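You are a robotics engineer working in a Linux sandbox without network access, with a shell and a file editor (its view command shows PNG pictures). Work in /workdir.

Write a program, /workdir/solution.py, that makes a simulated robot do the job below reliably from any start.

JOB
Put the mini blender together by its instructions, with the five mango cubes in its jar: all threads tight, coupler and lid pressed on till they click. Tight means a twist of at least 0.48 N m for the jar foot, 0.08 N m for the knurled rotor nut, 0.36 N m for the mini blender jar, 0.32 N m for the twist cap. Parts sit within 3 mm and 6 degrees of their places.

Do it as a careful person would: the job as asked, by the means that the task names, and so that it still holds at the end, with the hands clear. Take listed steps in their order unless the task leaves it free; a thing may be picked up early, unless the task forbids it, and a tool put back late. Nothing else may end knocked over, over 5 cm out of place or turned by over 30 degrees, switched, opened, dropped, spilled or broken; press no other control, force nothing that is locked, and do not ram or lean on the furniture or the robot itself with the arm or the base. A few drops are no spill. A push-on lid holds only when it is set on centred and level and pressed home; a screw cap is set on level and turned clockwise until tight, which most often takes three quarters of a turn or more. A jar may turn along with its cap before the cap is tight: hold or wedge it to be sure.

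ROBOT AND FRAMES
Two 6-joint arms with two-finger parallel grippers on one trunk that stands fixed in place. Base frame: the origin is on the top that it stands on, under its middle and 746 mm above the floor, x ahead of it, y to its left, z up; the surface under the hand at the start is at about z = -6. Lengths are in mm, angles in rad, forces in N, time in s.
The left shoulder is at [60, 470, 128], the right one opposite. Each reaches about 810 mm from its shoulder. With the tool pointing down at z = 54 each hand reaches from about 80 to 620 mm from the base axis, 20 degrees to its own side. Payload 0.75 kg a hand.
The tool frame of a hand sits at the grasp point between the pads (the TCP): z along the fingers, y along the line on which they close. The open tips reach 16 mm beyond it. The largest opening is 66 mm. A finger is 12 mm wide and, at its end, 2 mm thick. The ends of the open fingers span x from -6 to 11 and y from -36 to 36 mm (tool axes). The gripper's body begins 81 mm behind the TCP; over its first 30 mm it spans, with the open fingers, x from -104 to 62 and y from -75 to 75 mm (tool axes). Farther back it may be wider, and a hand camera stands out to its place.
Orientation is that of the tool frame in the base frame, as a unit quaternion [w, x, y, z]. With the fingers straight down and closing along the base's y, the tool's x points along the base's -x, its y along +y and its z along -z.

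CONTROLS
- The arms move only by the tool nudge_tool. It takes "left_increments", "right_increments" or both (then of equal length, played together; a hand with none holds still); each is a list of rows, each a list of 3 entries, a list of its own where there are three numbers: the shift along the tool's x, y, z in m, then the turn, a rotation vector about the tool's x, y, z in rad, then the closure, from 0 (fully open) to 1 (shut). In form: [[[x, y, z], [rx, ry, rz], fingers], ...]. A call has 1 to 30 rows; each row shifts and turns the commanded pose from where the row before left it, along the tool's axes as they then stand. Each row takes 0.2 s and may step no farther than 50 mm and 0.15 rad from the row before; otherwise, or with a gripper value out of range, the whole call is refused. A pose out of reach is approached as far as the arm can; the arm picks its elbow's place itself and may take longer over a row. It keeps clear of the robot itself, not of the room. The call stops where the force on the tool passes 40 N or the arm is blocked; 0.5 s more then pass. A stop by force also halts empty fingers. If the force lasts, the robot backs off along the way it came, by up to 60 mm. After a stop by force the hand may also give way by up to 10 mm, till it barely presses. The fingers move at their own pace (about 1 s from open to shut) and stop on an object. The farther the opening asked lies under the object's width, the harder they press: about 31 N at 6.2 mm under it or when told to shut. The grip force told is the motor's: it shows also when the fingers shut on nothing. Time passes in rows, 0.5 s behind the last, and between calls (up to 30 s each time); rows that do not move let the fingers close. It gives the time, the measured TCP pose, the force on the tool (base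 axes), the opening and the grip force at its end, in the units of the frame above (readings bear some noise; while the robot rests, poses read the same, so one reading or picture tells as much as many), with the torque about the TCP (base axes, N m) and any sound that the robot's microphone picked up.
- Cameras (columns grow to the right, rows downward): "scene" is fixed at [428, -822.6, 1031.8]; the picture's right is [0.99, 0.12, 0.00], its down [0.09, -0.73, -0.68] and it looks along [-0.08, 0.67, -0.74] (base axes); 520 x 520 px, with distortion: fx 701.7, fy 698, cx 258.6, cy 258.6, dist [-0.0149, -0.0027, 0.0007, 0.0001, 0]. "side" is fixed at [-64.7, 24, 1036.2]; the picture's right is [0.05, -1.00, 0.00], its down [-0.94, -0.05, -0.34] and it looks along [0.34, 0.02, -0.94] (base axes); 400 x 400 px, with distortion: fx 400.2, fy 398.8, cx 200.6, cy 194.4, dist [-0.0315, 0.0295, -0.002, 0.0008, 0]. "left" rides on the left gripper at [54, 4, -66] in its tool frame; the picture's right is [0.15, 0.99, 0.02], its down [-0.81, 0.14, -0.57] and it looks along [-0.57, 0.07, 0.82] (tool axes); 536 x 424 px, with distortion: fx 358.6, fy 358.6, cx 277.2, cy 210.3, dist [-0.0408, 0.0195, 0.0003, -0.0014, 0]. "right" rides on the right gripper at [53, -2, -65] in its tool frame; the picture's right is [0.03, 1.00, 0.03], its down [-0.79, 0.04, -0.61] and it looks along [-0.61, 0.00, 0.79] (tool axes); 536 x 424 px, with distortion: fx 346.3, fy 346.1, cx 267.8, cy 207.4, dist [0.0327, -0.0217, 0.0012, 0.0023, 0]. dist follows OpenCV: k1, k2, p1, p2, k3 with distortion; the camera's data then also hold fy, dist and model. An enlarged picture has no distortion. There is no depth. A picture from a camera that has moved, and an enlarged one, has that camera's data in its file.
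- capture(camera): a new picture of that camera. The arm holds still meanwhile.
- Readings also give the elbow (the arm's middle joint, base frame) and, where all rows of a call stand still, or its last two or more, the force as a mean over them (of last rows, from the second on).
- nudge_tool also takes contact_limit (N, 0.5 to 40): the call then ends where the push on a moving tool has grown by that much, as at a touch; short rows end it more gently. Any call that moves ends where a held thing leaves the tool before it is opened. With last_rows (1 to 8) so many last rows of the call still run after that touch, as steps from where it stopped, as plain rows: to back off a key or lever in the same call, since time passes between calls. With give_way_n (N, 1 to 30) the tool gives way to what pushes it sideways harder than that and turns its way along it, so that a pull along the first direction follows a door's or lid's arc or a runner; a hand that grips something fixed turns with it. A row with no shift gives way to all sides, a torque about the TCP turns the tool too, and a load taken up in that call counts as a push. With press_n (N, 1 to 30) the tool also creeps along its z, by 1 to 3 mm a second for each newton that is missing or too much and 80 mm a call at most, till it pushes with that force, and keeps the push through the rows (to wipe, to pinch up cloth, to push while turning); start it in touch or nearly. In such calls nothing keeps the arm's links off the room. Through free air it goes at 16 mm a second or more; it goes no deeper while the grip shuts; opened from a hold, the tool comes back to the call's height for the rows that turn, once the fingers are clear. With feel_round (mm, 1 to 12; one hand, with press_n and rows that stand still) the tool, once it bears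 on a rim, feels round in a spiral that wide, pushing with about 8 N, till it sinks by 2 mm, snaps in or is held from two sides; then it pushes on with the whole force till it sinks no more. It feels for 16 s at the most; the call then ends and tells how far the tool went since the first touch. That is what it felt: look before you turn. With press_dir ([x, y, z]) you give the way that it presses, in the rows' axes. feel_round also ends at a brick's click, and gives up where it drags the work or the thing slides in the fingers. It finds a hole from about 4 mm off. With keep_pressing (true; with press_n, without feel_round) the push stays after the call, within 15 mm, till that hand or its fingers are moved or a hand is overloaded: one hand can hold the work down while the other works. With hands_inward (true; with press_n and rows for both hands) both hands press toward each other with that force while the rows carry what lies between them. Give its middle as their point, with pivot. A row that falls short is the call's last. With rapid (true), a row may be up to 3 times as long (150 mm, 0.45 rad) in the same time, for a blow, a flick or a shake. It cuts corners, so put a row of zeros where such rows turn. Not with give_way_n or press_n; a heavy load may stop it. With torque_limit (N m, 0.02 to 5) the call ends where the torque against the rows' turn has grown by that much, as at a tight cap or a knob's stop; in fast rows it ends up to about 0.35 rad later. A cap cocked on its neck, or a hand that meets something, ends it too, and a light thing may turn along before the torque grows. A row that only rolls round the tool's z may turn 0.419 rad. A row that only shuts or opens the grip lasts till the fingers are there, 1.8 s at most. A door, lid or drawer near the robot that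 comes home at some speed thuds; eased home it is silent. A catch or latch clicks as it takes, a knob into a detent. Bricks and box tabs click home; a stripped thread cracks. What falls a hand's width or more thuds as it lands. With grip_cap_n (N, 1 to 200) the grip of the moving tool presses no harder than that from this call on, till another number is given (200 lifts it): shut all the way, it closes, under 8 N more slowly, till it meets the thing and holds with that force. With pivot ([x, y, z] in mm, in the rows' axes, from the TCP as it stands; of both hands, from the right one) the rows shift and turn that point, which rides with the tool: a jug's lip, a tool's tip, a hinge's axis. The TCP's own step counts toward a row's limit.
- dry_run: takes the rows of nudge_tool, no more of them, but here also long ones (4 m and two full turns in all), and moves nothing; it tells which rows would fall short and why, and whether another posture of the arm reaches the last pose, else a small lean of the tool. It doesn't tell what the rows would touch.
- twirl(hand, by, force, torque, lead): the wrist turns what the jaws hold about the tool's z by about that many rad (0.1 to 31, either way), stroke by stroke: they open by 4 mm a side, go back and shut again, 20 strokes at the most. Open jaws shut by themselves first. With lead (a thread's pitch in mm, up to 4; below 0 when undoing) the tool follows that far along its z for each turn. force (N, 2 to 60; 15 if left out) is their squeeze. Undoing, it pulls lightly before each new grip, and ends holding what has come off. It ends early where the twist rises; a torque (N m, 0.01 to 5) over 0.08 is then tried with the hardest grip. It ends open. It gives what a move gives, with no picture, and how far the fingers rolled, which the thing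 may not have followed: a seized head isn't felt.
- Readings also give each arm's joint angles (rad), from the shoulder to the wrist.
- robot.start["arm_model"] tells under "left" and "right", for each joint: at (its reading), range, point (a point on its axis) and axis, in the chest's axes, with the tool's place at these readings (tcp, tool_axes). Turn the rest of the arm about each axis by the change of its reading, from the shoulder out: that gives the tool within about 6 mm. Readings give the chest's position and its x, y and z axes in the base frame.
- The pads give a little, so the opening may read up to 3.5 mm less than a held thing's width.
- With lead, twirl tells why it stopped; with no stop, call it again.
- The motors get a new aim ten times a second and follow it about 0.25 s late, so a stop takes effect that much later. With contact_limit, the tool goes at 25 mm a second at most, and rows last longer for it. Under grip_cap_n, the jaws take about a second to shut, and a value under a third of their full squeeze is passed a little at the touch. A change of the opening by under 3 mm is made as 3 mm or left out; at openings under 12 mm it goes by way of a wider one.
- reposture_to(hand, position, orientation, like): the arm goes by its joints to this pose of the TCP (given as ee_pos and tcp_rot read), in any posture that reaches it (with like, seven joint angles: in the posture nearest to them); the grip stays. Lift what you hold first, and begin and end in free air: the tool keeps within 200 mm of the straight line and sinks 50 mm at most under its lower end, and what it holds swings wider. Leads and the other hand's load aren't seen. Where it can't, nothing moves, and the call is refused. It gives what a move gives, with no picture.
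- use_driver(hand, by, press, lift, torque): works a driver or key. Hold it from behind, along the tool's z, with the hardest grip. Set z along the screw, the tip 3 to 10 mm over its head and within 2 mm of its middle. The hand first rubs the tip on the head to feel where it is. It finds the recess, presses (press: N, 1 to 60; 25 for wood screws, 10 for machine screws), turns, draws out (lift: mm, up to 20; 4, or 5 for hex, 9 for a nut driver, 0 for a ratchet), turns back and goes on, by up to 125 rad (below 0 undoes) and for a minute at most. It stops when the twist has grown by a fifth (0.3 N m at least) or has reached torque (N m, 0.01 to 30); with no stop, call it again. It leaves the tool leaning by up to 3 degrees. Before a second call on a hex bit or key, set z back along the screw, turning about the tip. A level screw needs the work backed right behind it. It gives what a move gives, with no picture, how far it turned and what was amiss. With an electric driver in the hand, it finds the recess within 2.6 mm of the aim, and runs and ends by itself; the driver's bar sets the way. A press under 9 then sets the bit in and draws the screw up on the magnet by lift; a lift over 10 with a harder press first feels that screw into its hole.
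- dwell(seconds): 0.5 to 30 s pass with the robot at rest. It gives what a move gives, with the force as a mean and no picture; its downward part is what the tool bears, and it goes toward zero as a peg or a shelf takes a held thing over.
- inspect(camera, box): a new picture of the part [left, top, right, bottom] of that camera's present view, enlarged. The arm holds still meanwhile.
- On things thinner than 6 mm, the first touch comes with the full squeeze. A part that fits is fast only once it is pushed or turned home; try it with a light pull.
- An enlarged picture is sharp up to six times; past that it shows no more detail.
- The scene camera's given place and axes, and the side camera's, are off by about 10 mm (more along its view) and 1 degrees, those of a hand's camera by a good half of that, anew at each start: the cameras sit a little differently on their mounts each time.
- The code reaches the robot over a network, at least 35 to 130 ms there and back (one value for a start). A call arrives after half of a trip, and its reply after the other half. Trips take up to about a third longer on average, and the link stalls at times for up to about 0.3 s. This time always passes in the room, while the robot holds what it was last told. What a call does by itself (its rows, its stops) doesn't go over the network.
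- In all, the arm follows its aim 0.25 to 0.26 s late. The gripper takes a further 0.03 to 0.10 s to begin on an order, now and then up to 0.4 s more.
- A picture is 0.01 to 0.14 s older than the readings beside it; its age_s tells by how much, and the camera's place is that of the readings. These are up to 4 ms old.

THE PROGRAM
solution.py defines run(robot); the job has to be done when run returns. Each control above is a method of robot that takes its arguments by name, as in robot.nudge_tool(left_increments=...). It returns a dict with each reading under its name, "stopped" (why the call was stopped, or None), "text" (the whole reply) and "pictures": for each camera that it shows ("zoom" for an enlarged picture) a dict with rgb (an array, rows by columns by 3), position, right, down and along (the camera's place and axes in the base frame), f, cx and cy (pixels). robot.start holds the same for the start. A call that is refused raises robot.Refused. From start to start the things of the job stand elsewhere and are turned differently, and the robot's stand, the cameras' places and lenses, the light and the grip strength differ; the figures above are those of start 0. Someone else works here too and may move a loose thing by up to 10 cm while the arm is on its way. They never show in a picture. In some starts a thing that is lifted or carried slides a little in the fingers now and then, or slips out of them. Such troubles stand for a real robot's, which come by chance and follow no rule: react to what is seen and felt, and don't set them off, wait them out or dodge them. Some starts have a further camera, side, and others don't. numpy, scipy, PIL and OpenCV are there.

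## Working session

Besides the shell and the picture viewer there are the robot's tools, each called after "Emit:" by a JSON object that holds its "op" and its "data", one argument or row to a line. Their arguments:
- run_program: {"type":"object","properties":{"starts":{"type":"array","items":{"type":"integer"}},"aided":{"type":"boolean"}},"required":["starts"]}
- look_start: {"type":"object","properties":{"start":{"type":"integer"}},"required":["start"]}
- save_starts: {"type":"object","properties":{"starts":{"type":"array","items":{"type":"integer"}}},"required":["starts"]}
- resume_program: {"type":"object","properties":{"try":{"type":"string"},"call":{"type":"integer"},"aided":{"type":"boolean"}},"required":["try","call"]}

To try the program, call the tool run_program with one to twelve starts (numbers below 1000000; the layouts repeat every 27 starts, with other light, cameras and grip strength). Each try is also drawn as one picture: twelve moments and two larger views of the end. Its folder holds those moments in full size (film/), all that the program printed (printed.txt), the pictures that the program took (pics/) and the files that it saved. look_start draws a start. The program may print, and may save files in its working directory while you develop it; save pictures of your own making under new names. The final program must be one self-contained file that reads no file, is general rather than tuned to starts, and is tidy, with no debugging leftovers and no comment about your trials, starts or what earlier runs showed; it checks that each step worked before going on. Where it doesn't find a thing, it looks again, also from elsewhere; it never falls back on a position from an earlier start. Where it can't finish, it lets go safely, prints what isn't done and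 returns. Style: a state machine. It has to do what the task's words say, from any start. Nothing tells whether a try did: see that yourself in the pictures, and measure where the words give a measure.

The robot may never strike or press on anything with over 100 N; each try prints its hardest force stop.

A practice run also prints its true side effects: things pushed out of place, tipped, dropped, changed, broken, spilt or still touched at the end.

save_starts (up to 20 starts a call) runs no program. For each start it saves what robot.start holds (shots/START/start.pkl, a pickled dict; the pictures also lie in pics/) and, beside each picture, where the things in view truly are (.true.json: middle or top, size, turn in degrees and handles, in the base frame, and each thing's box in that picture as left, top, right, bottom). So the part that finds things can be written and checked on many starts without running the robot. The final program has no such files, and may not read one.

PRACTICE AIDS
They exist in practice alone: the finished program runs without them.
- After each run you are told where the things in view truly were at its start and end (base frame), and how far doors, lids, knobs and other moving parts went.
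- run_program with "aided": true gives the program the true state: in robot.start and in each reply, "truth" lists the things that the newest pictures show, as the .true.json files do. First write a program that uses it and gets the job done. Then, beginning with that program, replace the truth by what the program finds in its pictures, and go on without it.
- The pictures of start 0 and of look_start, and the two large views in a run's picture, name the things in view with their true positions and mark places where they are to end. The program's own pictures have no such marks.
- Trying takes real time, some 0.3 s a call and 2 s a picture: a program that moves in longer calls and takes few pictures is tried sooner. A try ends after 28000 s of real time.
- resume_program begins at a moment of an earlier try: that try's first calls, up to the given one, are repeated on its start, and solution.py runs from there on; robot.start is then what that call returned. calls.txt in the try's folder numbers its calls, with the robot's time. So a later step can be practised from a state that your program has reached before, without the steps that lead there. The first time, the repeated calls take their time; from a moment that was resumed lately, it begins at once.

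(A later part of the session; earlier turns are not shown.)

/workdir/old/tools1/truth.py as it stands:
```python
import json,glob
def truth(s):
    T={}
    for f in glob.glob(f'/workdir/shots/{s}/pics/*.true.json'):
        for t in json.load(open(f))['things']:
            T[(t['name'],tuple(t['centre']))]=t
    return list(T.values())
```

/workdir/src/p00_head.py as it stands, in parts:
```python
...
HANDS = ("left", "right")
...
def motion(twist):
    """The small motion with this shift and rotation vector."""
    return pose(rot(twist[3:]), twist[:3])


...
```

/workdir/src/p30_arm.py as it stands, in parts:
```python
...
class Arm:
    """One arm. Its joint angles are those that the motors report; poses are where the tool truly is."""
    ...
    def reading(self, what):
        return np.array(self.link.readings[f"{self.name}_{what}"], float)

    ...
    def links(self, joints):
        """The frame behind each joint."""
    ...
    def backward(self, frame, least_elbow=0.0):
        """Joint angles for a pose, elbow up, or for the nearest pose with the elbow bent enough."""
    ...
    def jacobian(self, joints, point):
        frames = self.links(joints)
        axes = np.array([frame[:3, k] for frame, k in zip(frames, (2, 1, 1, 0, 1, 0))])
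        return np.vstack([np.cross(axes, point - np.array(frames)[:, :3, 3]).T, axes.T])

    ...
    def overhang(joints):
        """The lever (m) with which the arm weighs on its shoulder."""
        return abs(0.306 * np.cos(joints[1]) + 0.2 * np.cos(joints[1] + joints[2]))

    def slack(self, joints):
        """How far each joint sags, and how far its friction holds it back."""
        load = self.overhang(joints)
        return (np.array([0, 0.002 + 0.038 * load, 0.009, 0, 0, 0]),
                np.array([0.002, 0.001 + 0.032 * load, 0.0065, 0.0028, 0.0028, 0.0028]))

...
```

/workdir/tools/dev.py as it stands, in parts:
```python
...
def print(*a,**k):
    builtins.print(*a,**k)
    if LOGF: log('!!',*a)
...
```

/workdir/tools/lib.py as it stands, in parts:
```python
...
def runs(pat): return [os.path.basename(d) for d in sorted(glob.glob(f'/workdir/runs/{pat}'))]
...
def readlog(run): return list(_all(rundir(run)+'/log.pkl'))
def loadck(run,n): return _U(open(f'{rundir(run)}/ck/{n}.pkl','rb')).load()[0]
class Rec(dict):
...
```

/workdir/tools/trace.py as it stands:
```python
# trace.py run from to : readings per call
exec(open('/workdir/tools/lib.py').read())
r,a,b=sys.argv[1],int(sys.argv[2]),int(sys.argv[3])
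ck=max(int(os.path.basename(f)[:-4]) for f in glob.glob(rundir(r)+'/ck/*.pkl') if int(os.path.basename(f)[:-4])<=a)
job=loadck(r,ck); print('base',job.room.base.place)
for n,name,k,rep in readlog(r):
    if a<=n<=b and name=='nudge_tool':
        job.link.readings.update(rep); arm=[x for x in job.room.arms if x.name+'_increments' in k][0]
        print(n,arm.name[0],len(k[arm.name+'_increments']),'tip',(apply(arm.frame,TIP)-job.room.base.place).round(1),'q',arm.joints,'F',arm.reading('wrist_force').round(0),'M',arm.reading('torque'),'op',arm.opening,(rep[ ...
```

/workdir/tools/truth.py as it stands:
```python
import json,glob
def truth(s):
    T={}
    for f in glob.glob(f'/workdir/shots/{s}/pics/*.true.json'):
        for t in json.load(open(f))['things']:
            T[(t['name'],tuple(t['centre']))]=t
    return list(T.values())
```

```bash
cd /workdir && grep -H "!!.*met something" runs/052_*/dev.txt | sed -E 's/runs\/(.*)\/dev.txt:\[([0-9]+)\] (.*)/\1 \2 \3/' | grep -v mango | while read r n rest; do echo "--- $r $n $rest"; python3 tools/trace.py $r $((n-4)) $n | tail -n +2 | cut -c1-170; done
```

```text
--- 052_start11 300 !! rotor, place: the hand met something
296 l 4 tip [ -2.2  -2.7 140.8] q [-1.04 -0.59  0.4   0.14  1.71  1.83] F [ 12. -20.   4.] M [0.22 0.07 0.06] op 15.3 
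297 l 2 tip [ -1.4  -1.3 140.3] q [-1.04 -0.59  0.41  0.13  1.7   1.83] F [ 10. -18.   4.] M [ 0.14 -0.01  0.07] op 15.3 
298 l 2 tip [ -0.8   0.9 137.8] q [-1.03 -0.6   0.44  0.14  1.69  1.83] F [ 12. -20.   4.] M [0.23 0.04 0.05] op 15.3 
299 l 2 tip [ -0.7   0.5 144.5] q [-1.03 -0.6   0.42  0.13  1.7   1.83] F [-3.  6. -5.] M [-0.17 -0.14 -0.02] op 15.3 
300 l 2 tip [  0.8  -1.8 144. ] q [-1.03 -0.6   0.41  0.13  1.69  1.84] F [ 2. -4.  3.] M [0.19 0.19 0.08] op 15.3 
--- 052_start11 414 !! rotor nut, regrip: the hand met something
410 l 30 tip [ -7.1   0.5 165.7] q [-1.1  -0.64  0.43  0.31  1.7  -1.16] F [ 1. -4. -2.] M [-0.19 -0.01 -0.13] op 31.2 
411 l 3 tip [ -7.6  -2.1 165.8] q [-1.12 -0.64  0.45  0.35  1.68 -1.34] F [  5. -10.   1.] M [-0.13  0.05 -0.07] op 31.2 
413 l 2 tip [ -6.3  -1.9 162.5] q [-1.12 -0.64  0.46  0.35  1.67 -1.35] F [-2.  5.  2.] M [ 0.02  0.05 -0.02] op 31.2 
414 l 2 tip [ -6.   -1.5 152.5] q [-1.12 -0.63  0.47  0.36  1.66 -1.35] F [ 2. -8.  4.] M [0.12 0.13 0.1 ] op 31.2 
--- 052_start17 810 !! twist cap, place: the hand met something
807 r 6 tip [  1.6  14.3 278.4] q [ 0.86 -0.7   0.43  0.78  1.31 -1.11] F [14. 16.  5.] M [-0.27  0.01  0.12] op 7.5 
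808 r 2 tip [  1.5  13.9 281.5] q [ 0.86 -0.7   0.42  0.78  1.32 -1.11] F [-0.  2. -4.] M [ 0.18 -0.1  -0.19] op 7.5 
809 r 2 tip [  0.3  12.2 287.5] q [ 0.86 -0.7   0.41  0.78  1.33 -1.09] F [-3. -3. -5.] M [ 0.21  0.   -0.12] op 7.5 
810 r 2 tip [  1.3  13.2 277.6] q [ 0.86 -0.7   0.44  0.78  1.32 -1.1 ] F [15. 16.  6.] M [-0.25 -0.01  0.13] op 7.5 
--- 052_start23 396 !! rotor nut, regrip: the hand met something
393 l 2 tip [ -4.9  -0.8 164.6] q [-1.02 -0.65  0.44  0.17  1.74 -1.38] F [-2.  2.  2.] M [0.21 0.11 0.05] op 31.9 
394 l 2 tip [ -2.3  -0.5 160.4] q [-1.02 -0.65  0.45  0.17  1.72 -1.38] F [-1.  1.  4.] M [0.17 0.09 0.06] op 31.9 
395 l 2 tip [ -3.1   0.6 155.2] q [-1.02 -0.65  0.47  0.17  1.72 -1.38] F [ 4. -7.  4.] M [0.22 0.1  0.04] op 31.9 
396 l 2 tip [ -3.6   0.7 157.2] q [-1.02 -0.65  0.47  0.17  1.72 -1.38] F [ 2. -2. -5.] M [-0.03  0.13  0.  ] op 31.9 
--- 052_start46 347 !! rotor nut, regrip: the hand met something
343 l 23 tip [  0.3  -1.7 168.2] q [-0.93 -0.62  0.37  0.09  1.82 -1.73] F [ 3. -2.  3.] M [ 0.16  0.25 -0.02] op 31.3 
345 l 2 tip [  0.1  -1.6 161.4] q [-0.94 -0.62  0.39  0.09  1.8  -1.73] F [ 2. -3.  2.] M [ 0.09 -0.06  0.02] op 31.3 
346 l 2 tip [ -1.   -1.4 154.7] q [-0.94 -0.62  0.41  0.09  1.8  -1.73] F [ 6. -7.  2.] M [0.19 0.02 0.05] op 31.3 
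347 l 2 tip [ -1.1  -2.1 166.2] q [-0.94 -0.62  0.37  0.09  1.82 -1.74] F [ 2. -2. -0.] M [ 0.   -0.08  0.01] op 31.3 
--- 052_start51 323 !! rotor nut, place: the hand met something
319 r 4 tip [  0.1   0.9 148.3] q [ 0.88 -0.71  0.69  0.43  1.42 -1.29] F [13. 16.  3.] M [-0.18  0.03  0.1 ] op 18.0 
320 r 2 tip [ -0.2   0.1 149.2] q [ 0.88 -0.71  0.69  0.43  1.42 -1.29] F [ 1.  1. -5.] M [ 0.06 -0.19 -0.07] op 18.0 
321 r 2 tip [  0.5   1.  152.3] q [ 0.88 -0.71  0.68  0.43  1.42 -1.29] F [ 0.  1. -5.] M [ 0.1  -0.16 -0.07] op 18.0 
322 r 2 tip [ -0.2   1.9 155.9] q [ 0.88 -0.71  0.67  0.44  1.43 -1.29] F [-2. -2. -6.] M [ 0.08 -0.17 -0.08] op 18.0 
323 r 2 tip [  0.1   2.3 155. ] q [ 0.88 -0.71  0.68  0.43  1.43 -1.29] F [ 8. 10.  3.] M [-0.15 -0.01  0.08] op 18.0 
```

```bash
cd /workdir && cat > /tmp/e9.py <<'E'
exec(open('/workdir/tools/lib.py').read())
import matplotlib; matplotlib.use('Agg'); import matplotlib.pyplot as plt
E
python3 /tmp/e9.py 2>&1 | tail -1
cat > tools/cmd.py <<'E'
# exact command tracking: per call (n, hand, command joints, joints, previous joints, torques, load, rows)
exec(open('/workdir/tools/lib.py').read())
def track(r):
    job=loadck(r,0); C={a:a.read_pose for a in job.room.arms}; Q={a:a.joints for a in job.room.arms}; out=[]; stops={a:0 for a in C}
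    for n,name,k,rep in readlog(r):
        if name!='nudge_tool': continue
        job.link.readings.update(rep); a=[x for x in job.room.arms if x.name+'_increments' in k][0]; cs=[a.backward(C[a])]
        for s,t,_ in k[a.name+'_increments']: C[a]=C[a]@motion(np.r_[np.array(s)*1000,t]); cs.append(a.backward(C[a]))
        if rep['stopped']: C[a]=a.read_pose; stops[a]+=1
        q=a.joints; J=a.jacobian(q,a.links(q)[4][:3,3]); tq=np.r_[a.reading('wrist_force')@J[:3,:3]/1000,a.reading('torque')@J[3:,3:]]
        out.append(Rec(n=n,hand=a.name,cs=np.array(cs),q=q,q0=Q[a],tq=tq,load=a.overhang(q),stops=stops[a])); Q[a]=q
    return out
if __name__=='__main__':
  for r in runs(sys.argv[1]):
    T=track(r); s=f'{r[4:]:8}'
    for h in HANDS:
        L=[o for o in T if o.hand==h and o.stops==0 and o.n<200 and len(o.cs)>6]
        for j in (1,2):
            X=[(o.load,np.sign(o.cs[-1,j]-o.cs[-4,j]),(o.cs[-1]-o.q)[j],o.tq[j]) for o in L if abs(o.cs[-1,j]-o.cs[-4,j])>.04]
            X=np.array(X); m=np.array([Arm.slack(types.SimpleNamespace(overhang=lambda q:l),0) for l in X[:,0]])[:,:,j]
            A=np.c_[np.ones(len(X)),-m[:,0]*(j==1),X[:,1]*m[:,1]]; c=np.linalg.lstsq(A,X[:,2],rcond=None)[0]
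            half=(.6+3.4*X[:,0]) if j==1 else 1+0*X[:,0]
            B=np.c_[X[:,0] if j==1 else np.ones(len(X)),-X[:,1]*half]; d=np.linalg.lstsq(B,X[:,3],rcond=None)[0]
            s+=f' | {h[0]}{j+1} n{len(X):2} '+(f'sag {c[1]:.2f} ' if j==1 else '')+f'play {c[2]:.2f} res {1e3*np.std(X[:,2]-A@c):.1f} tq {d[0]:.1f} {d[1]:.2f}'
    print(s)
E
python3 tools/cmd.py '052*'
```

```text
ModuleNotFoundError: No module named 'matplotlib'
start1   | l2 n 3 sag 0.66 play 1.04 res 0.0 tq 2.4 0.99 | l3 n 7 play 0.99 res 5.5 tq -0.0 0.97 | r2 n 5 sag 1.81 play 1.08 res 0.2 tq 2.0 0.90 | r3 n 5 play 0.11 res 3.0 tq 0.1 1.00
start11  | l2 n 7 sag 4.16 play 1.06 res 8.4 tq 2.8 0.92 | l3 n10 play 0.48 res 20.3 tq -0.1 0.73 | r2 n 4 sag 7.90 play 2.88 res 1.5 tq 0.6 1.09 | r3 n 8 play 0.45 res 3.6 tq -0.0 0.81
start17  | l2 n 5 sag 3.08 play 1.54 res 1.4 tq 2.1 0.93 | l3 n10 play 0.72 res 6.0 tq 0.1 1.06 | r2 n 4 sag 2.83 play 1.65 res 1.3 tq 2.2 0.98 | r3 n 5 play 0.52 res 5.4 tq -0.0 0.92
start2   | l2 n 6 sag 2.18 play 1.25 res 2.9 tq 1.6 1.03 | l3 n 9 play 1.29 res 11.9 tq 0.0 0.92 | r2 n 2 sag 67.95 play 57.22 res 0.0 tq -795.4 115.55 | r3 n 5 play 1.49 res 1.6 tq 0.0 1.04
start23  | l2 n 8 sag 2.05 play 1.28 res 5.4 tq 2.1 1.13 | l3 n16 play 0.92 res 8.3 tq 0.1 0.97 | r2 n 3 sag 0.18 play 1.45 res 0.0 tq 0.7 1.11 | r3 n 3 play 1.76 res 6.5 tq 0.2 1.44
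start30  | l2 n 7 sag 2.01 play 1.07 res 6.0 tq 0.1 0.75 | l3 n11 play 1.45 res 10.9 tq 0.0 0.86 | r2 n 1 sag 0.00 play 0.00 res 0.0 tq 0.1 0.87 | r3 n 5 play 1.27 res 2.1 tq 0.2 0.85
start37  | l2 n 5 sag 1.44 play 0.83 res 0.6 tq 3.1 0.87 | l3 n 9 play 0.21 res 7.2 tq 0.2 1.11 | r2 n 4 sag 2.22 play 1.16 res 1.3 tq 3.1 1.00 | r3 n 3 play 1.62 res 5.2 tq 0.1 1.29
start46  | l2 n 4 sag 1.33 play 1.17 res 0.1 tq 1.4 0.88 | l3 n 9 play 0.63 res 8.4 tq 0.0 1.03 | r2 n 3 sag 106.73 play 28.91 res 0.0 tq 1.1 1.20 | r3 n 7 play 1.25 res 8.2 tq 0.1 1.30
start5   | l2 n 5 sag 0.59 play 0.95 res 1.2 tq 1.2 1.02 | l3 n 7 play 1.05 res 4.6 tq -0.0 0.88 | r2 n 5 sag 2.13 play 1.16 res 1.3 tq 1.8 0.92 | r3 n 9 play 1.08 res 5.4 tq -0.4 0.76
start51  | l2 n 6 sag 1.11 play 1.24 res 3.5 tq 1.3 0.82 | l3 n 8 play 1.50 res 11.7 tq 0.2 1.03 | r2 n 2 sag 248.48 play 209.25 res 0.0 tq 3299.1 -472.65 | r3 n 4 play 1.35 res 3.0 tq 0.3 1.19
start53  | l2 n 6 sag 2.94 play 1.85 res 1.2 tq 2.1 0.90 | l3 n 8 play 1.14 res 3.9 tq 0.0 1.24 | r2 n 3 sag -38.37 play -17.36 res 0.0 tq 1.5 0.77 | r3 n 1 play -0.00 res 0.0 tq 0.5 0.51Traceback (most recent call last):
  File "/workdir/tools/cmd.py", line 20, in <module>
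    X=np.array(X); m=np.array([Arm.slack(types.SimpleNamespace(overhang=lambda q:l),0) for l in X[:,0]])[:,:,j]
                                                                                                ~^^^^^
IndexError: too many indices for array: array is 1-dimensional, but 2 were indexed
```

```bash
cd /workdir && cat > /tmp/e9.py <<'E'
__name__='x'; exec(open('/workdir/tools/cmd.py').read())
for r,a,b in [('052_start11',296,300),('052_start11',411,414),('052_start17',807,810),('052_start46',345,347),('052_start51',319,323)]:
    print(r)
    for o in track(r):
        if a<=o.n<=b:
            half=.6+3.4*o.load
            print(o.n,'dcmd',(1e3*(o.cs[-1]-o.cs[0])).round(0),'dq',(1e3*(o.q-o.q0)).round(0),'strain',(([0,1.7*o.load,.1,0,0,0]-o.tq)/[.2,half,1,.08,.23,.03]).round(1)[:5],'load %.2f'%o.load)
E
python3 /tmp/e9.py
```

```text
052_start11
296 dcmd [  5. -41.  74. -11. -64. -14.] dq [  1. -11.  66. -10. -64. -11.] strain [-0.5 -1.   0.  -0.8 -1. ] load 0.45
297 dcmd [ 3. -1.  5.  0.  0.  5.] dq [ 3. -3.  7. -1. -2.  2.] strain [ 1.3 -1.  -0.  -1.1 -0.5] load 0.45
298 dcmd [ 1.  0.  5.  0. -2.  1.] dq [  3. -10.  26.   1. -13.   1.] strain [ 0.6 -0.9  0.3 -1.1 -1. ] load 0.45
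299 dcmd [-3. -0. -8. -0. -0.  0.] dq [  0.  -1. -20.  -1.  13.   0.] strain [-1.  -0.1 -0.9 -0.4  1. ] load 0.45
300 dcmd [ -1.  29. -12.   0.  -1.   0.] dq [  0.   3.  -3.  -0. -11.   1.] strain [ 1.6  0.7  0.8  0.6 -1.2] load 0.45
052_start11
411 dcmd [ -15.  -10.   25.   37.  -19. -180.] dq [ -19.   -8.   23.   43.  -21. -182.] strain [-0.4 -0.7 -0.3  1.4  0.5] load 0.44
413 dcmd [-0. 37. -3.  8. -1. -5.] dq [  1.   3.   6.   3.  -6. -11.] strain [-2.   1.3  0.8  0.5 -0.1] load 0.44
414 dcmd [ -0.   0.  21.   1. -14.   3.] dq [-1. 12. 13.  4. -7.  0.] strain [ 3.6  0.5  0.9  0.6 -0.8] load 0.44
052_start17
807 dcmd [ -7. -18.  93.  56. -59. -98.] dq [  -9.   -7.  121.   61.  -76. -114.] strain [ 0.5 -1.2 -0.1  1.6 -1.1] load 0.43
808 dcmd [ -0.  -0. -13.  -0.  10.   8.] dq [-1.  0. -9.  2.  5.  4.] strain [-3.5 -0.8 -1.2  0.1  1.2] load 0.43
809 dcmd [ 3. -2. -4. -7.  4.  7.] dq [  0.  -3. -16.  -6.  13.  16.] strain [-0.8 -0.3 -0.9 -1.2  1. ] load 0.43
810 dcmd [ 2.  1. 16. -1. -8. -6.] dq [  1.   1.  28.  -2. -14. -15.] strain [ 2.1 -0.9  0.3  1.6 -1.1] load 0.43
052_start46
345 dcmd [ -2.   1.  22.   0. -11.  -4.] dq [ -0.   2.  20.   0. -12.  -2.] strain [ 0.2  0.4  0.4 -1.3 -0.2] load 0.44
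346 dcmd [-2.  0.  5.  0.  0. -2.] dq [-1.  2. 19. -1. -8. -3.] strain [-0.5 -0.1  0.2 -1.3 -0.7] load 0.44
347 dcmd [ -1. -24.  -4.  -0.   1.  -1.] dq [ -1.  -2. -36.   1.  22.  -7.] strain [-0.7 -0.1 -0.2 -0.8  0.2] load 0.44
052_start51
319 dcmd [ -5. -32. 105.  23. -85. -46.] dq [ -3. -31. 116.  19. -95. -42.] strain [ 0.4 -0.9  0.9  1.1 -0.8] load 0.43
320 dcmd [ -1.   0. -14.   4.   7.  -1.] dq [-2. -1.  0.  4.  4. -1.] strain [-0.3 -1.1 -1.4  1.4  0.8] load 0.43
321 dcmd [-0.  0. -5.  3.  1.  0.] dq [-1. -1. -7.  2.  1. -2.] strain [-1.5 -1.1 -1.5  0.8  0.8] load 0.43
322 dcmd [ 3. -0. -0. -0.  1.  0.] dq [  1.  -0. -10.   3.   7.  -2.] strain [-1.5 -0.8 -1.5  1.   0.8] load 0.43
323 dcmd [-1. -0. 18. -0. -8.  3.] dq [ 0.  1.  1. -0. -3.  4.] strain [ 0.3 -0.2  0.8  1.2 -0.6] load 0.43
```

```bash
cd /workdir && ls && wc -l src/* && cat tools/build.sh && cat src/p00_head.py src/p10_vision.py
```

```text
exp
old
pics
runs
shots
solution.py
src
start0
tools
   63 src/dev0.py
  107 src/p00_head.py
  364 src/p10_vision.py
  233 src/p20_shapes.py
  235 src/p30_arm.py
  145 src/p40_survey.py
  130 src/p50_room.py
  140 src/p60_finder.py
  142 src/p70_plans.py
  431 src/p80_job.py
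 1990 total
#!/bin/bash
# build.sh final | build.sh ["python lines appended to the dev build"]
cd /workdir
if [ "$1" = final ]; then cat src/p[0-9]*.py | grep -v '^ *#D ' > solution.py
else (cat src/p[0-9]*.py | sed 's/^\( *\)#D /\1/'; cat tools/dev.py; printf '%s\n' "$@") > solution.py; fi
python3 -m py_compile solution.py && rm -rf __pycache__
"""Assemble the mini blender with two arms, guided by the hand cameras."""
from copy import copy
from functools import lru_cache
from itertools import product
from typing import NamedTuple

import cv2
import numpy as np
from scipy.linalg import block_diag
from scipy.spatial import ConvexHull
from scipy.spatial.transform import Rotation

HANDS = ("left", "right")
X_AXIS, Y_AXIS, UP = np.eye(3)


# ---------------------------------------------------------------- geometry (mm, rad)

def rot(vector):
    return Rotation.from_rotvec(np.asarray(vector, float)).as_matrix()


def rotvec(matrix):
    return Rotation.from_matrix(matrix).as_rotvec()


def unit(vector):
    return vector / (np.linalg.norm(vector, axis=-1, keepdims=True) + 1e-12)


def wrap(angle, period=2 * np.pi):
    return (angle + period / 2) % period - period / 2


def bearing(vector):
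    return np.arctan2(vector[1], vector[0])


def heading(angle):
    return np.array([np.cos(angle), np.sin(angle), 0.0])


def pose(rotation=None, position=(0, 0, 0)):
    frame = np.eye(4)
    frame[:3, 3] = position
    if rotation is not None:
        frame[:3, :3] = rotation
    return frame


def inverse(frame):
    return pose(frame[:3, :3].T, -frame[:3, :3].T @ frame[:3, 3])


def apply(frame, points):
    return np.asarray(points, float) @ frame[:3, :3].T + frame[:3, 3]


def shift(x=0.0, y=0.0, z=0.0):
    return pose(None, (x, y, z))


def spin(angle):
    return pose(rot(angle * UP))


def motion(twist):
    """The small motion with this shift and rotation vector."""
    return pose(rot(twist[3:]), twist[:3])


def twist_of(frame):
    return np.r_[frame[:3, 3], rotvec(frame[:3, :3])]


def swing(start, end):
    """The shortest rotation that takes one direction to another."""
    normal = np.cross(start, end)
    return rot(unit(normal) * np.arctan2(np.linalg.norm(normal), start @ end))


def turned(frame, centre, angle):
    """A pose turned clockwise about the upright axis through a point."""
    return shift(*centre) @ spin(-angle) @ shift(*-centre) @ frame


def raised(frame, height):
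    return shift(z=height) @ frame


def apart(first, second):
    """The level distance between two points."""
    return np.hypot(first[0] - second[0], first[1] - second[1])


def ball(centre, radius):
    return centre + radius * np.vstack([np.eye(3), -np.eye(3)])


def tilt_of(frame):
    return np.arccos(np.clip(frame[2, 2], -1, 1))


def upright(frame):
    return pose(swing(frame[:3, 2], UP) @ frame[:3, :3], frame[:3, 3])


# ---------------------------------------------------------------- fitting shapes to pictures

# What an edge looks like: the colour channel that grows across it, from inside to outside.
LIGHTER, REDDER, WARMER = np.eye(3)
ANY = np.zeros(3)
OPPONENT = np.array([[1 / 3, 1, 0.5], [1 / 3, -1, 0.5], [1 / 3, 0, -1]], np.float32)


class View:
    """A picture with its camera; frame is where the camera is believed to be."""

    def __init__(self, picture):
        self.rgb = picture["rgb"]
        axes = np.array([picture["right"], picture["down"], picture["along"]]).T
        self.frame = pose(rot(rotvec(axes)), picture["position"])
        self.focal = np.array([picture["f"], picture.get("fy", picture["f"])])
        self.centre = np.array([picture["cx"], picture["cy"]])
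        self.dist = np.asarray(picture.get("dist", np.zeros(5)), float)
        self.size = np.array(self.rgb.shape[1::-1])
        self.blockers = []                  # bodies that hide things, with their poses
        self.colours = self.rgb.astype(np.float32) + 20
        self._blurred = {}

    @property
    def eye(self):
        return self.frame[:3, 3]

    def pixels(self, points):
        local = (points - self.eye) @ self.frame[:3, :3]
        depth = np.maximum(local[..., 2], 1.0)
        x, y = local[..., 0] / depth, local[..., 1] / depth
        k1, k2, p1, p2, k3 = self.dist
        r2 = np.minimum(x * x + y * y, 2.0)
        gain = 1 + r2 * (k1 + r2 * (k2 + r2 * k3))
        flat = [x * gain + 2 * p1 * x * y + p2 * (r2 + 2 * x * x),
                y * gain + 2 * p2 * x * y + p1 * (r2 + 2 * y * y)]
        return np.stack(flat, -1) * self.focal + self.centre

    def on_level(self, pixel, height):
        """Where the ray through a pixel meets a level plane."""
        flat = (np.asarray(pixel, float) - self.centre) / self.focal
        flat = cv2.undistortPoints(flat.reshape(1, 1, 2), np.eye(3), self.dist).ravel()
        ray = self.frame[:3, :3] @ np.r_[flat, 1]
        return self.eye + ray * (height - self.eye[2]) / ray[2]

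    def density(self, point):
        """Pixels per millimetre at a point."""
        return self.focal[0] / max((point - self.eye) @ self.frame[:3, 2], 30.0)

    def holds(self, pixels, margin=2):
        within = (pixels > margin) & (pixels < self.size - 1 - margin)
        return within[..., 0] & within[..., 1]

    def sees(self, points):
        clear = self.holds(self.pixels(points))
        for body, frame in self.blockers:
            back = inverse(frame)
            clear &= ~body.hides(apply(back, points), apply(back, self.eye))
        return clear

    def sample(self, pixels, blur):
        """The colour channels at an array of pixels (rows by columns by 2)."""
        step = round(2 * np.log2(max(blur, 0.7)))
        if step not in self._blurred:
            self._blurred[step] = cv2.GaussianBlur(self.colours, (0, 0), 2 ** (step / 2))
        return cv2.remap(self._blurred[step], np.clip(pixels, -9, 9999).astype(np.float32), None,
                         cv2.INTER_LINEAR, borderMode=cv2.BORDER_REPLICATE)


class Block:
    """A convex body: the planes of its faces, and points spread over its skin."""

    def __init__(self, corners, margin=0.0):
        hull = ConvexHull(corners)
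        self.faces = np.unique(hull.equations.round(6), axis=0) - [0, 0, 0, margin]
        pairs = {tuple(sorted((face[k], face[k - 1]))) for face in hull.simplices for k in range(3)}
        self.skin = np.vstack([np.linspace(start, end, int(np.linalg.norm(end - start) / 14) + 2)
                               for start, end in hull.points[sorted(pairs), :]])

    def hides(self, points, eye):
        outside = points @ self.faces[:, :3].T + self.faces[:, 3]
        rate = (eye - points) @ self.faces[:, :3].T + 1e-9
        enter = np.where(rate < 0, -outside / rate, 0).max(1)
        leave = np.where(rate > 0, -outside / rate, 1).min(1)
        return np.maximum(enter, 0) < leave


def silhouette(corners, eye, count=64):
    """Points and tangents along the outline of a convex body."""
    ray = unit(eye - corners.mean(0))
    flat = (corners - eye) @ swing(UP, ray)
    flat = flat[:, :2] / -flat[:, 2:]
    order = ConvexHull(flat).vertices
    order = np.r_[order, order[0]]
    way = np.r_[0, np.linalg.norm(np.diff(flat[order], axis=0), axis=1).cumsum()]
    share, index = np.modf(np.interp((np.arange(count) + 0.5) / count * way[-1], way, np.arange(len(way))))
    start, end = corners[order[index.astype(int)]], corners[order[index.astype(int) + 1]]
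    return start + share[:, None] * (end - start), unit(end - start)


class Shape(NamedTuple):
    """The edges of a part that stands on its origin, with z up.

    walls:    (r, z, r, z) stretches of its round section, which hide edges behind them
    rings:    (r, z, look) circles
    flanks:   (r, z, r, z, look) stretches of wall whose outline shows
    lines:    (start, end, look) straight edges; outside is to their right, seen from above
    rods:     (start, end, radius, look) round bars whose outline shows
    lumps:    (corners, look) convex bodies whose outline shows
    period:   the turn after which it looks the same again, unless it is round
    enough:   the share of its edges that a picture has to bear out
    vague:    by how much its radius may seem larger or smaller
    faint:    the contrast at which an edge counts half
    blur:     over how many pixels the picture's grain is evened out
    """

    walls: tuple = ()
    rings: tuple = ()
    flanks: tuple = ()
    lines: tuple = ()
    rods: tuple = ()
    lumps: tuple = ()
    period: float = 0.0
    enough: float = 0.55
    vague: float = 0.12
    faint: float = 0.006
    scale: float = 1.0
    blur: float = 0.5

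    def sized(self, scale):
        return self._replace(scale=scale)

    def hides(self, points, eye):
        points, eye = points / self.scale, eye / self.scale
        hidden = np.zeros(len(points), bool)
        ray = unit(eye - points)
        for r0, z0, r1, z1 in self.walls:
            z1 += 1e-3 * (z1 == z0)
            slope = (r1 - r0) / (z1 - z0)
            radius, growth = r0 + slope * (points[:, 2] - z0), slope * ray[:, 2]
            a = (ray[:, :2] ** 2).sum(1) - growth ** 2 + 1e-12
            b = (points[:, :2] * ray[:, :2]).sum(1) - radius * growth
            square = b * b - a * ((points[:, :2] ** 2).sum(1) - radius ** 2)
            for sign in (-1, 1):
                way = (-b + sign * np.sqrt(np.abs(square))) / a
                z = points[:, 2] + way * ray[:, 2]
                hidden |= (square > 0) & (way > 0.8) & ((z - z0) * (z - z1) <= 0)
        return hidden

    def edges(self, eye):
        """Points on the edges seen from the eye: positions, tangents, looks and edge numbers."""
        lines, near = list(self.lines), eye / self.scale
        pieces = [(*silhouette(corners, near), look) for corners, look in self.lumps]
        for r, z, look in self.rings:
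            angle = np.linspace(0, 2 * np.pi, int(np.clip(20 * np.sqrt(r), 24, 130)), endpoint=False)
            cos, sin = np.cos(angle), np.sin(angle)
            pieces.append((np.c_[r * cos, r * sin, z + 0 * cos], np.c_[-sin, cos, 0 * cos], look))
        for r0, z0, r1, z1, look in self.flanks:
            ratio = (r0 + (r1 - r0) * (near[2] - z0) / (z1 - z0)) / (np.hypot(*near[:2]) + 1e-9)
            for side in (-1, 1) if abs(ratio) < 0.8 else ():
                out = heading(bearing(near) + side * np.arccos(ratio))
                lines.append((*[r0 * out + z0 * UP, r1 * out + z1 * UP][::side], look))
        for start, end, radius, look in self.rods:
            out = radius * unit(np.cross(np.subtract(end, start), near - start))
            lines += [(start + out, end + out, look), (end - out, start - out, look)]
        for start, end, look in lines:
            run = np.subtract(end, start, dtype=float)
            count = int(np.clip(np.linalg.norm(run), 3, 24))
            along = (np.arange(count)[:, None] + 1) / (count + 1)
            pieces.append((start + along * run, np.tile(unit(run), (count, 1)), look))
        number = np.repeat(np.arange(len(pieces)), [len(piece[0]) for piece in pieces])
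        points = np.vstack([piece[0] for piece in pieces]) * self.scale
        tangents = np.vstack([piece[1] for piece in pieces])
        looks = np.array([piece[2] for piece in pieces])[number]
        shown = ~self.hides(points, eye)
        return points[shown], tangents[shown], looks[shown], number[shown]

    @property
    def points(self):
        return self._replace(walls=()).edges(1e3 * UP)[0]

    @property
    def radius(self):
        return np.hypot(*self.points[:, :2].T).max()

    def turns(self, step):
        """Turns about z that try all the ways it can stand, moving its edges by about this step."""
        count = int(self.period * self.radius / step) + 1
        return [spin(self.period * k / count) for k in range(count)]


class Trace:
    """The visible edges of a shape at a pose, as they fall in a view."""

    def __init__(self, view, shape, frame, most=2000):
        edges = shape.edges(apply(inverse(frame), view.eye))
        shown = view.sees(apply(frame, edges[0]))
        thinned = np.flatnonzero(shown)[::shown.sum() // most + 1]
        self.local, tangents, self.looks, self.number = (column[thinned] for column in edges)
        self.view, self.frame, self.share = view, frame, shown.sum() / max(len(shown), 1)
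        self.points = apply(frame, self.local)
        self.pixels = view.pixels(self.points)
        ahead = unit(view.pixels(apply(frame, self.local + 0.1 * tangents)) - self.pixels)
        self.normals = np.c_[-ahead[:, 1], ahead[:, 0]]

    def rates(self):
        """How far each edge point moves outward in the picture per unit of the shape's twist."""
        steps = [axis + 0 * self.local for axis in np.eye(3)] + [np.cross(axis, self.local) for axis in np.eye(3)]
        moved = self.view.pixels(apply(self.frame, self.local + 1e-3 * np.array(steps)))
        return 1e3 * ((moved - self.pixels) * self.normals).sum(2).T

    def contrast(self, change):
        """The strength of colour changes (edge points by any by 3) as each edge expects them."""
        signed = np.einsum("nkc,nc->nk", change, self.looks)
        return np.where(self.looks.any(1)[:, None], signed, np.sqrt(np.einsum("nkc,nkc->nk", change, change)))

    def nearest_edges(self, reach, faint, blur):
        """For each point the offset of the likeliest edge within reach (px), and its weight."""
        step = max(blur, reach / 10)
        offsets = np.arange(-round(reach / step) - 2, round(reach / step) + 3) * step
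        colours = self.view.sample(self.pixels[:, None] + offsets[:, None] * self.normals[:, None], step)
        change = np.gradient(colours, axis=1) / colours.mean(1, keepdims=True) @ OPPONENT * max(1, 1 / step)
        mixed = 2 * change
        for way in (-1, 1):
            joined = np.roll(self.number, way) == self.number
            mixed += np.where(joined[:, None, None], np.roll(change, way, 0), change)
        strength = self.contrast(mixed / 4)
        before, here, after = strength[:, :-2], strength[:, 1:-1], strength[:, 2:]
        merit = np.sqrt(np.maximum(here, 0)) * (here >= before) * (here >= after)
        merit *= np.exp(-(offsets[1:-1] / reach) ** 2)
        best = np.arange(len(merit)), merit.argmax(1)
        bend = np.maximum(2 * here[best] - before[best] - after[best], 1e-9)
        fine = np.clip((after[best] - before[best]) / (2 * bend), -0.5, 0.5)
        weight = (merit[best] > 0) * here[best] ** 2 / (here[best] ** 2 + faint ** 2)
        return offsets[1:-1][best[1]] + fine * step, weight

    def agreement(self, shifts, blur, faint):
        """How well the edges match the picture (up to 1) with the shape moved by each shift."""
        pixels = self.view.pixels(self.points[:, None] + shifts)
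        across = self.normals[:, None] * max(blur, 1.0)
        along = across[..., ::-1] * [1, -1]
        ratios = (self.view.sample(pixels + way, blur) / self.view.sample(pixels - way, blur) for way in (across, along))
        out, side = (self.contrast(np.log(ratio) @ OPPONENT) / 2 for ratio in ratios)
        match = (out * np.abs(out) - side ** 2 * ~self.looks.any(1)[:, None]) / (out ** 2 + side ** 2 + faint ** 2)
        return (match * self.view.holds(pixels)).mean(0)


class Estimate:
    """A pose, and the covariance of its shift and turn along the base's axes."""

    def __init__(self, frame, doubt, support=0.0):
        self.frame = frame
        self.doubt = np.diag(np.square(doubt, dtype=float)) if np.ndim(doubt) == 1 else doubt
        self.support = support              # the share of edges that bear it out

    @property
    def place(self):
        return self.frame[:3, 3]

    def agrees(self, other):
        """Whether another estimate may be of the same place."""
        between = other.place - self.place
        return between @ np.linalg.solve((self.doubt + other.doubt)[:3, :3] + np.eye(3), between) < 14

    def refined(self, other):
        """This estimate and another one together; the turn about z is the other's."""
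        lean = swing(self.frame[:3, 2], other.frame[:3, 2])
        gain = self.doubt @ np.linalg.inv(self.doubt + other.doubt)
        step = gain @ np.r_[other.place - self.place, rotvec(lean)]
        frame = pose(rot(step[3:] * [1, 1, 0]) @ lean.T @ other.frame[:3, :3], self.place + step[:3])
        return Estimate(frame, self.doubt - gain @ self.doubt, max(self.support, other.support))


def unseen(guess):
    """An estimate that tells nothing."""
    return Estimate(guess, [1e3] * 6)


def fused(own, other, offset=1.2):
    """Two arms' estimates of the same things together; the other's may all be off by about this offset."""
    weights = [np.linalg.inv((mine.doubt + theirs.doubt)[:3, :3]) for mine, theirs in zip(own, other)]
    pull = sum(weight @ (mine.place - theirs.place) for weight, mine, theirs in zip(weights, own, other))
    across = shift(*np.linalg.solve(sum(weights) + np.eye(3) / offset ** 2, pull))
    return [mine.refined(Estimate(across @ theirs.frame, theirs.doubt, theirs.support))
            for mine, theirs in zip(own, other)]


def rotated(doubt, axes):
    return block_diag(axes, axes) @ doubt @ block_diag(axes, axes).T


def fit(view, shape, guess, spread, reach=3.0, anchor=None):
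    """Pull a shape onto the edges within reach (mm); spread is how far its twist may stray from the anchor.

    Returns its pose, the information matrix of that, the share of edges found, and the edges."""
    frame, anchor = guess, guess if anchor is None else anchor
    prior = np.diag(1 / np.square(spread))
    for remaining in (1, 0.8, 0.6, 0.4, 0.25, 0.15, 0, 0):
        trace = Trace(view, shape, frame)
        if len(trace.points) < 20 or trace.share < 0.2:
            return guess, np.zeros((6, 6)), 0.0, trace
        density = view.density(trace.points.mean(0))
        span = max(remaining * reach * density, 0.5 * density, 4 * shape.blur)
        offset, weight = trace.nearest_edges(span, shape.faint, shape.blur)
        rates, strayed, step = trace.rates(), twist_of(inverse(anchor) @ frame), np.zeros(6)
        for width in (1.0, 0.6, 0.4, 0.3):
            agree = weight / (1 + ((offset - rates @ step) / (width * span)) ** 2) ** 2
            weighted = rates.T * agree / (0.5 * span) ** 2
            step = np.linalg.solve(weighted @ rates + prior, weighted @ offset - prior @ strayed)
        frame = frame @ motion(step)
    return frame, weighted @ rates, np.mean(weight * (np.abs(offset - rates @ step) < 0.4 * span)), trace


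def grid(radius, step):
    """Points of a square grid within a circle."""
    line = np.arange(-(radius // step), radius // step + 1) * step
    points = np.stack(np.meshgrid(line, line, [0]), -1).reshape(-1, 3)
    return points[np.linalg.norm(points, axis=1) <= radius]


def search(view, shape, guesses, shifts, step, faint=0.01, count=3):
    """The best few poses among the guesses moved by the shifts, with their scores."""
    found = []
    for guess in guesses:
        trace = Trace(view, shape, guess, 160)
        if len(trace.points) < 12:
            continue
        blur = 0.6 * step * view.density(trace.points.mean(0))
        likely = shifts
        if len(shifts) > 1000:
            likely = shifts[np.argsort(-Trace(view, shape, guess, 24).agreement(shifts, blur, faint))[:1000]]
        scores = trace.agreement(likely, blur, faint)
        found += [(scores[k], shift(*likely[k]) @ guess) for k in np.argsort(-scores)[:8 * count]]
    best = []
    for score, frame in sorted(found, key=lambda item: -item[0]):
        if len(best) < count and all(np.linalg.norm((frame - other)[:3, 3]) > 2.5 * step for _, other in best):
            best.append((score, frame))
    return best


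def match(view, shape, guesses, radius, tilt=0.01):
    """The best estimate for a shape within a radius (mm) and a tilt (rad) of one of some guesses."""
    guess, spread = guesses[0], [radius, radius, radius, tilt, tilt, 0.15 if shape.period else 1e-4]
    ray = unit(apply(guess, shape.points.mean(0)) - view.eye)
    fits, starts, span = [fit(view, shape, guess, spread, 1.5)], guesses, radius
    while span > 1.4:
        step = max(span / 10, 0.4)
        starts = [shift(*depth * span * ray) @ start for start in starts for depth in (-0.5, 0, 0.5)]
        for _, start in search(view, shape, starts, grid(span, step) @ swing(UP, ray).T, step, count=4):
            anchor = min(guesses, key=lambda other: np.abs(other - start)[:3, :3].sum())
            fits += [fit(view, shape, start, spread, reach * step, anchor) for reach in (1.5, 4)]
        frame, information, support, trace = max(fits, key=lambda found: found[2])
        starts, span = [frame], span / 4
    if not support:
        return Estimate(guess, spread)
    doubt = 4 * np.linalg.inv(information + np.diag(1 / np.square(spread)))
    lever, height = np.eye(6), trace.local[:, 2].mean()
    lever[0, 4], lever[1, 3] = -height, height
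    doubt = rotated(doubt + lever @ np.diag([0.3, 0.3, 0.4, 0.004, 0.004, 0.01]) ** 2 @ lever.T, frame[:3, :3])
    misjudged_size = (frame[:3, 3] - view.eye) * shape.vague / np.median(np.hypot(*trace.local[:, :2].T))
    doubt[:3, :3] += np.outer(misjudged_size, misjudged_size)
    return Estimate(frame, doubt, support)
```

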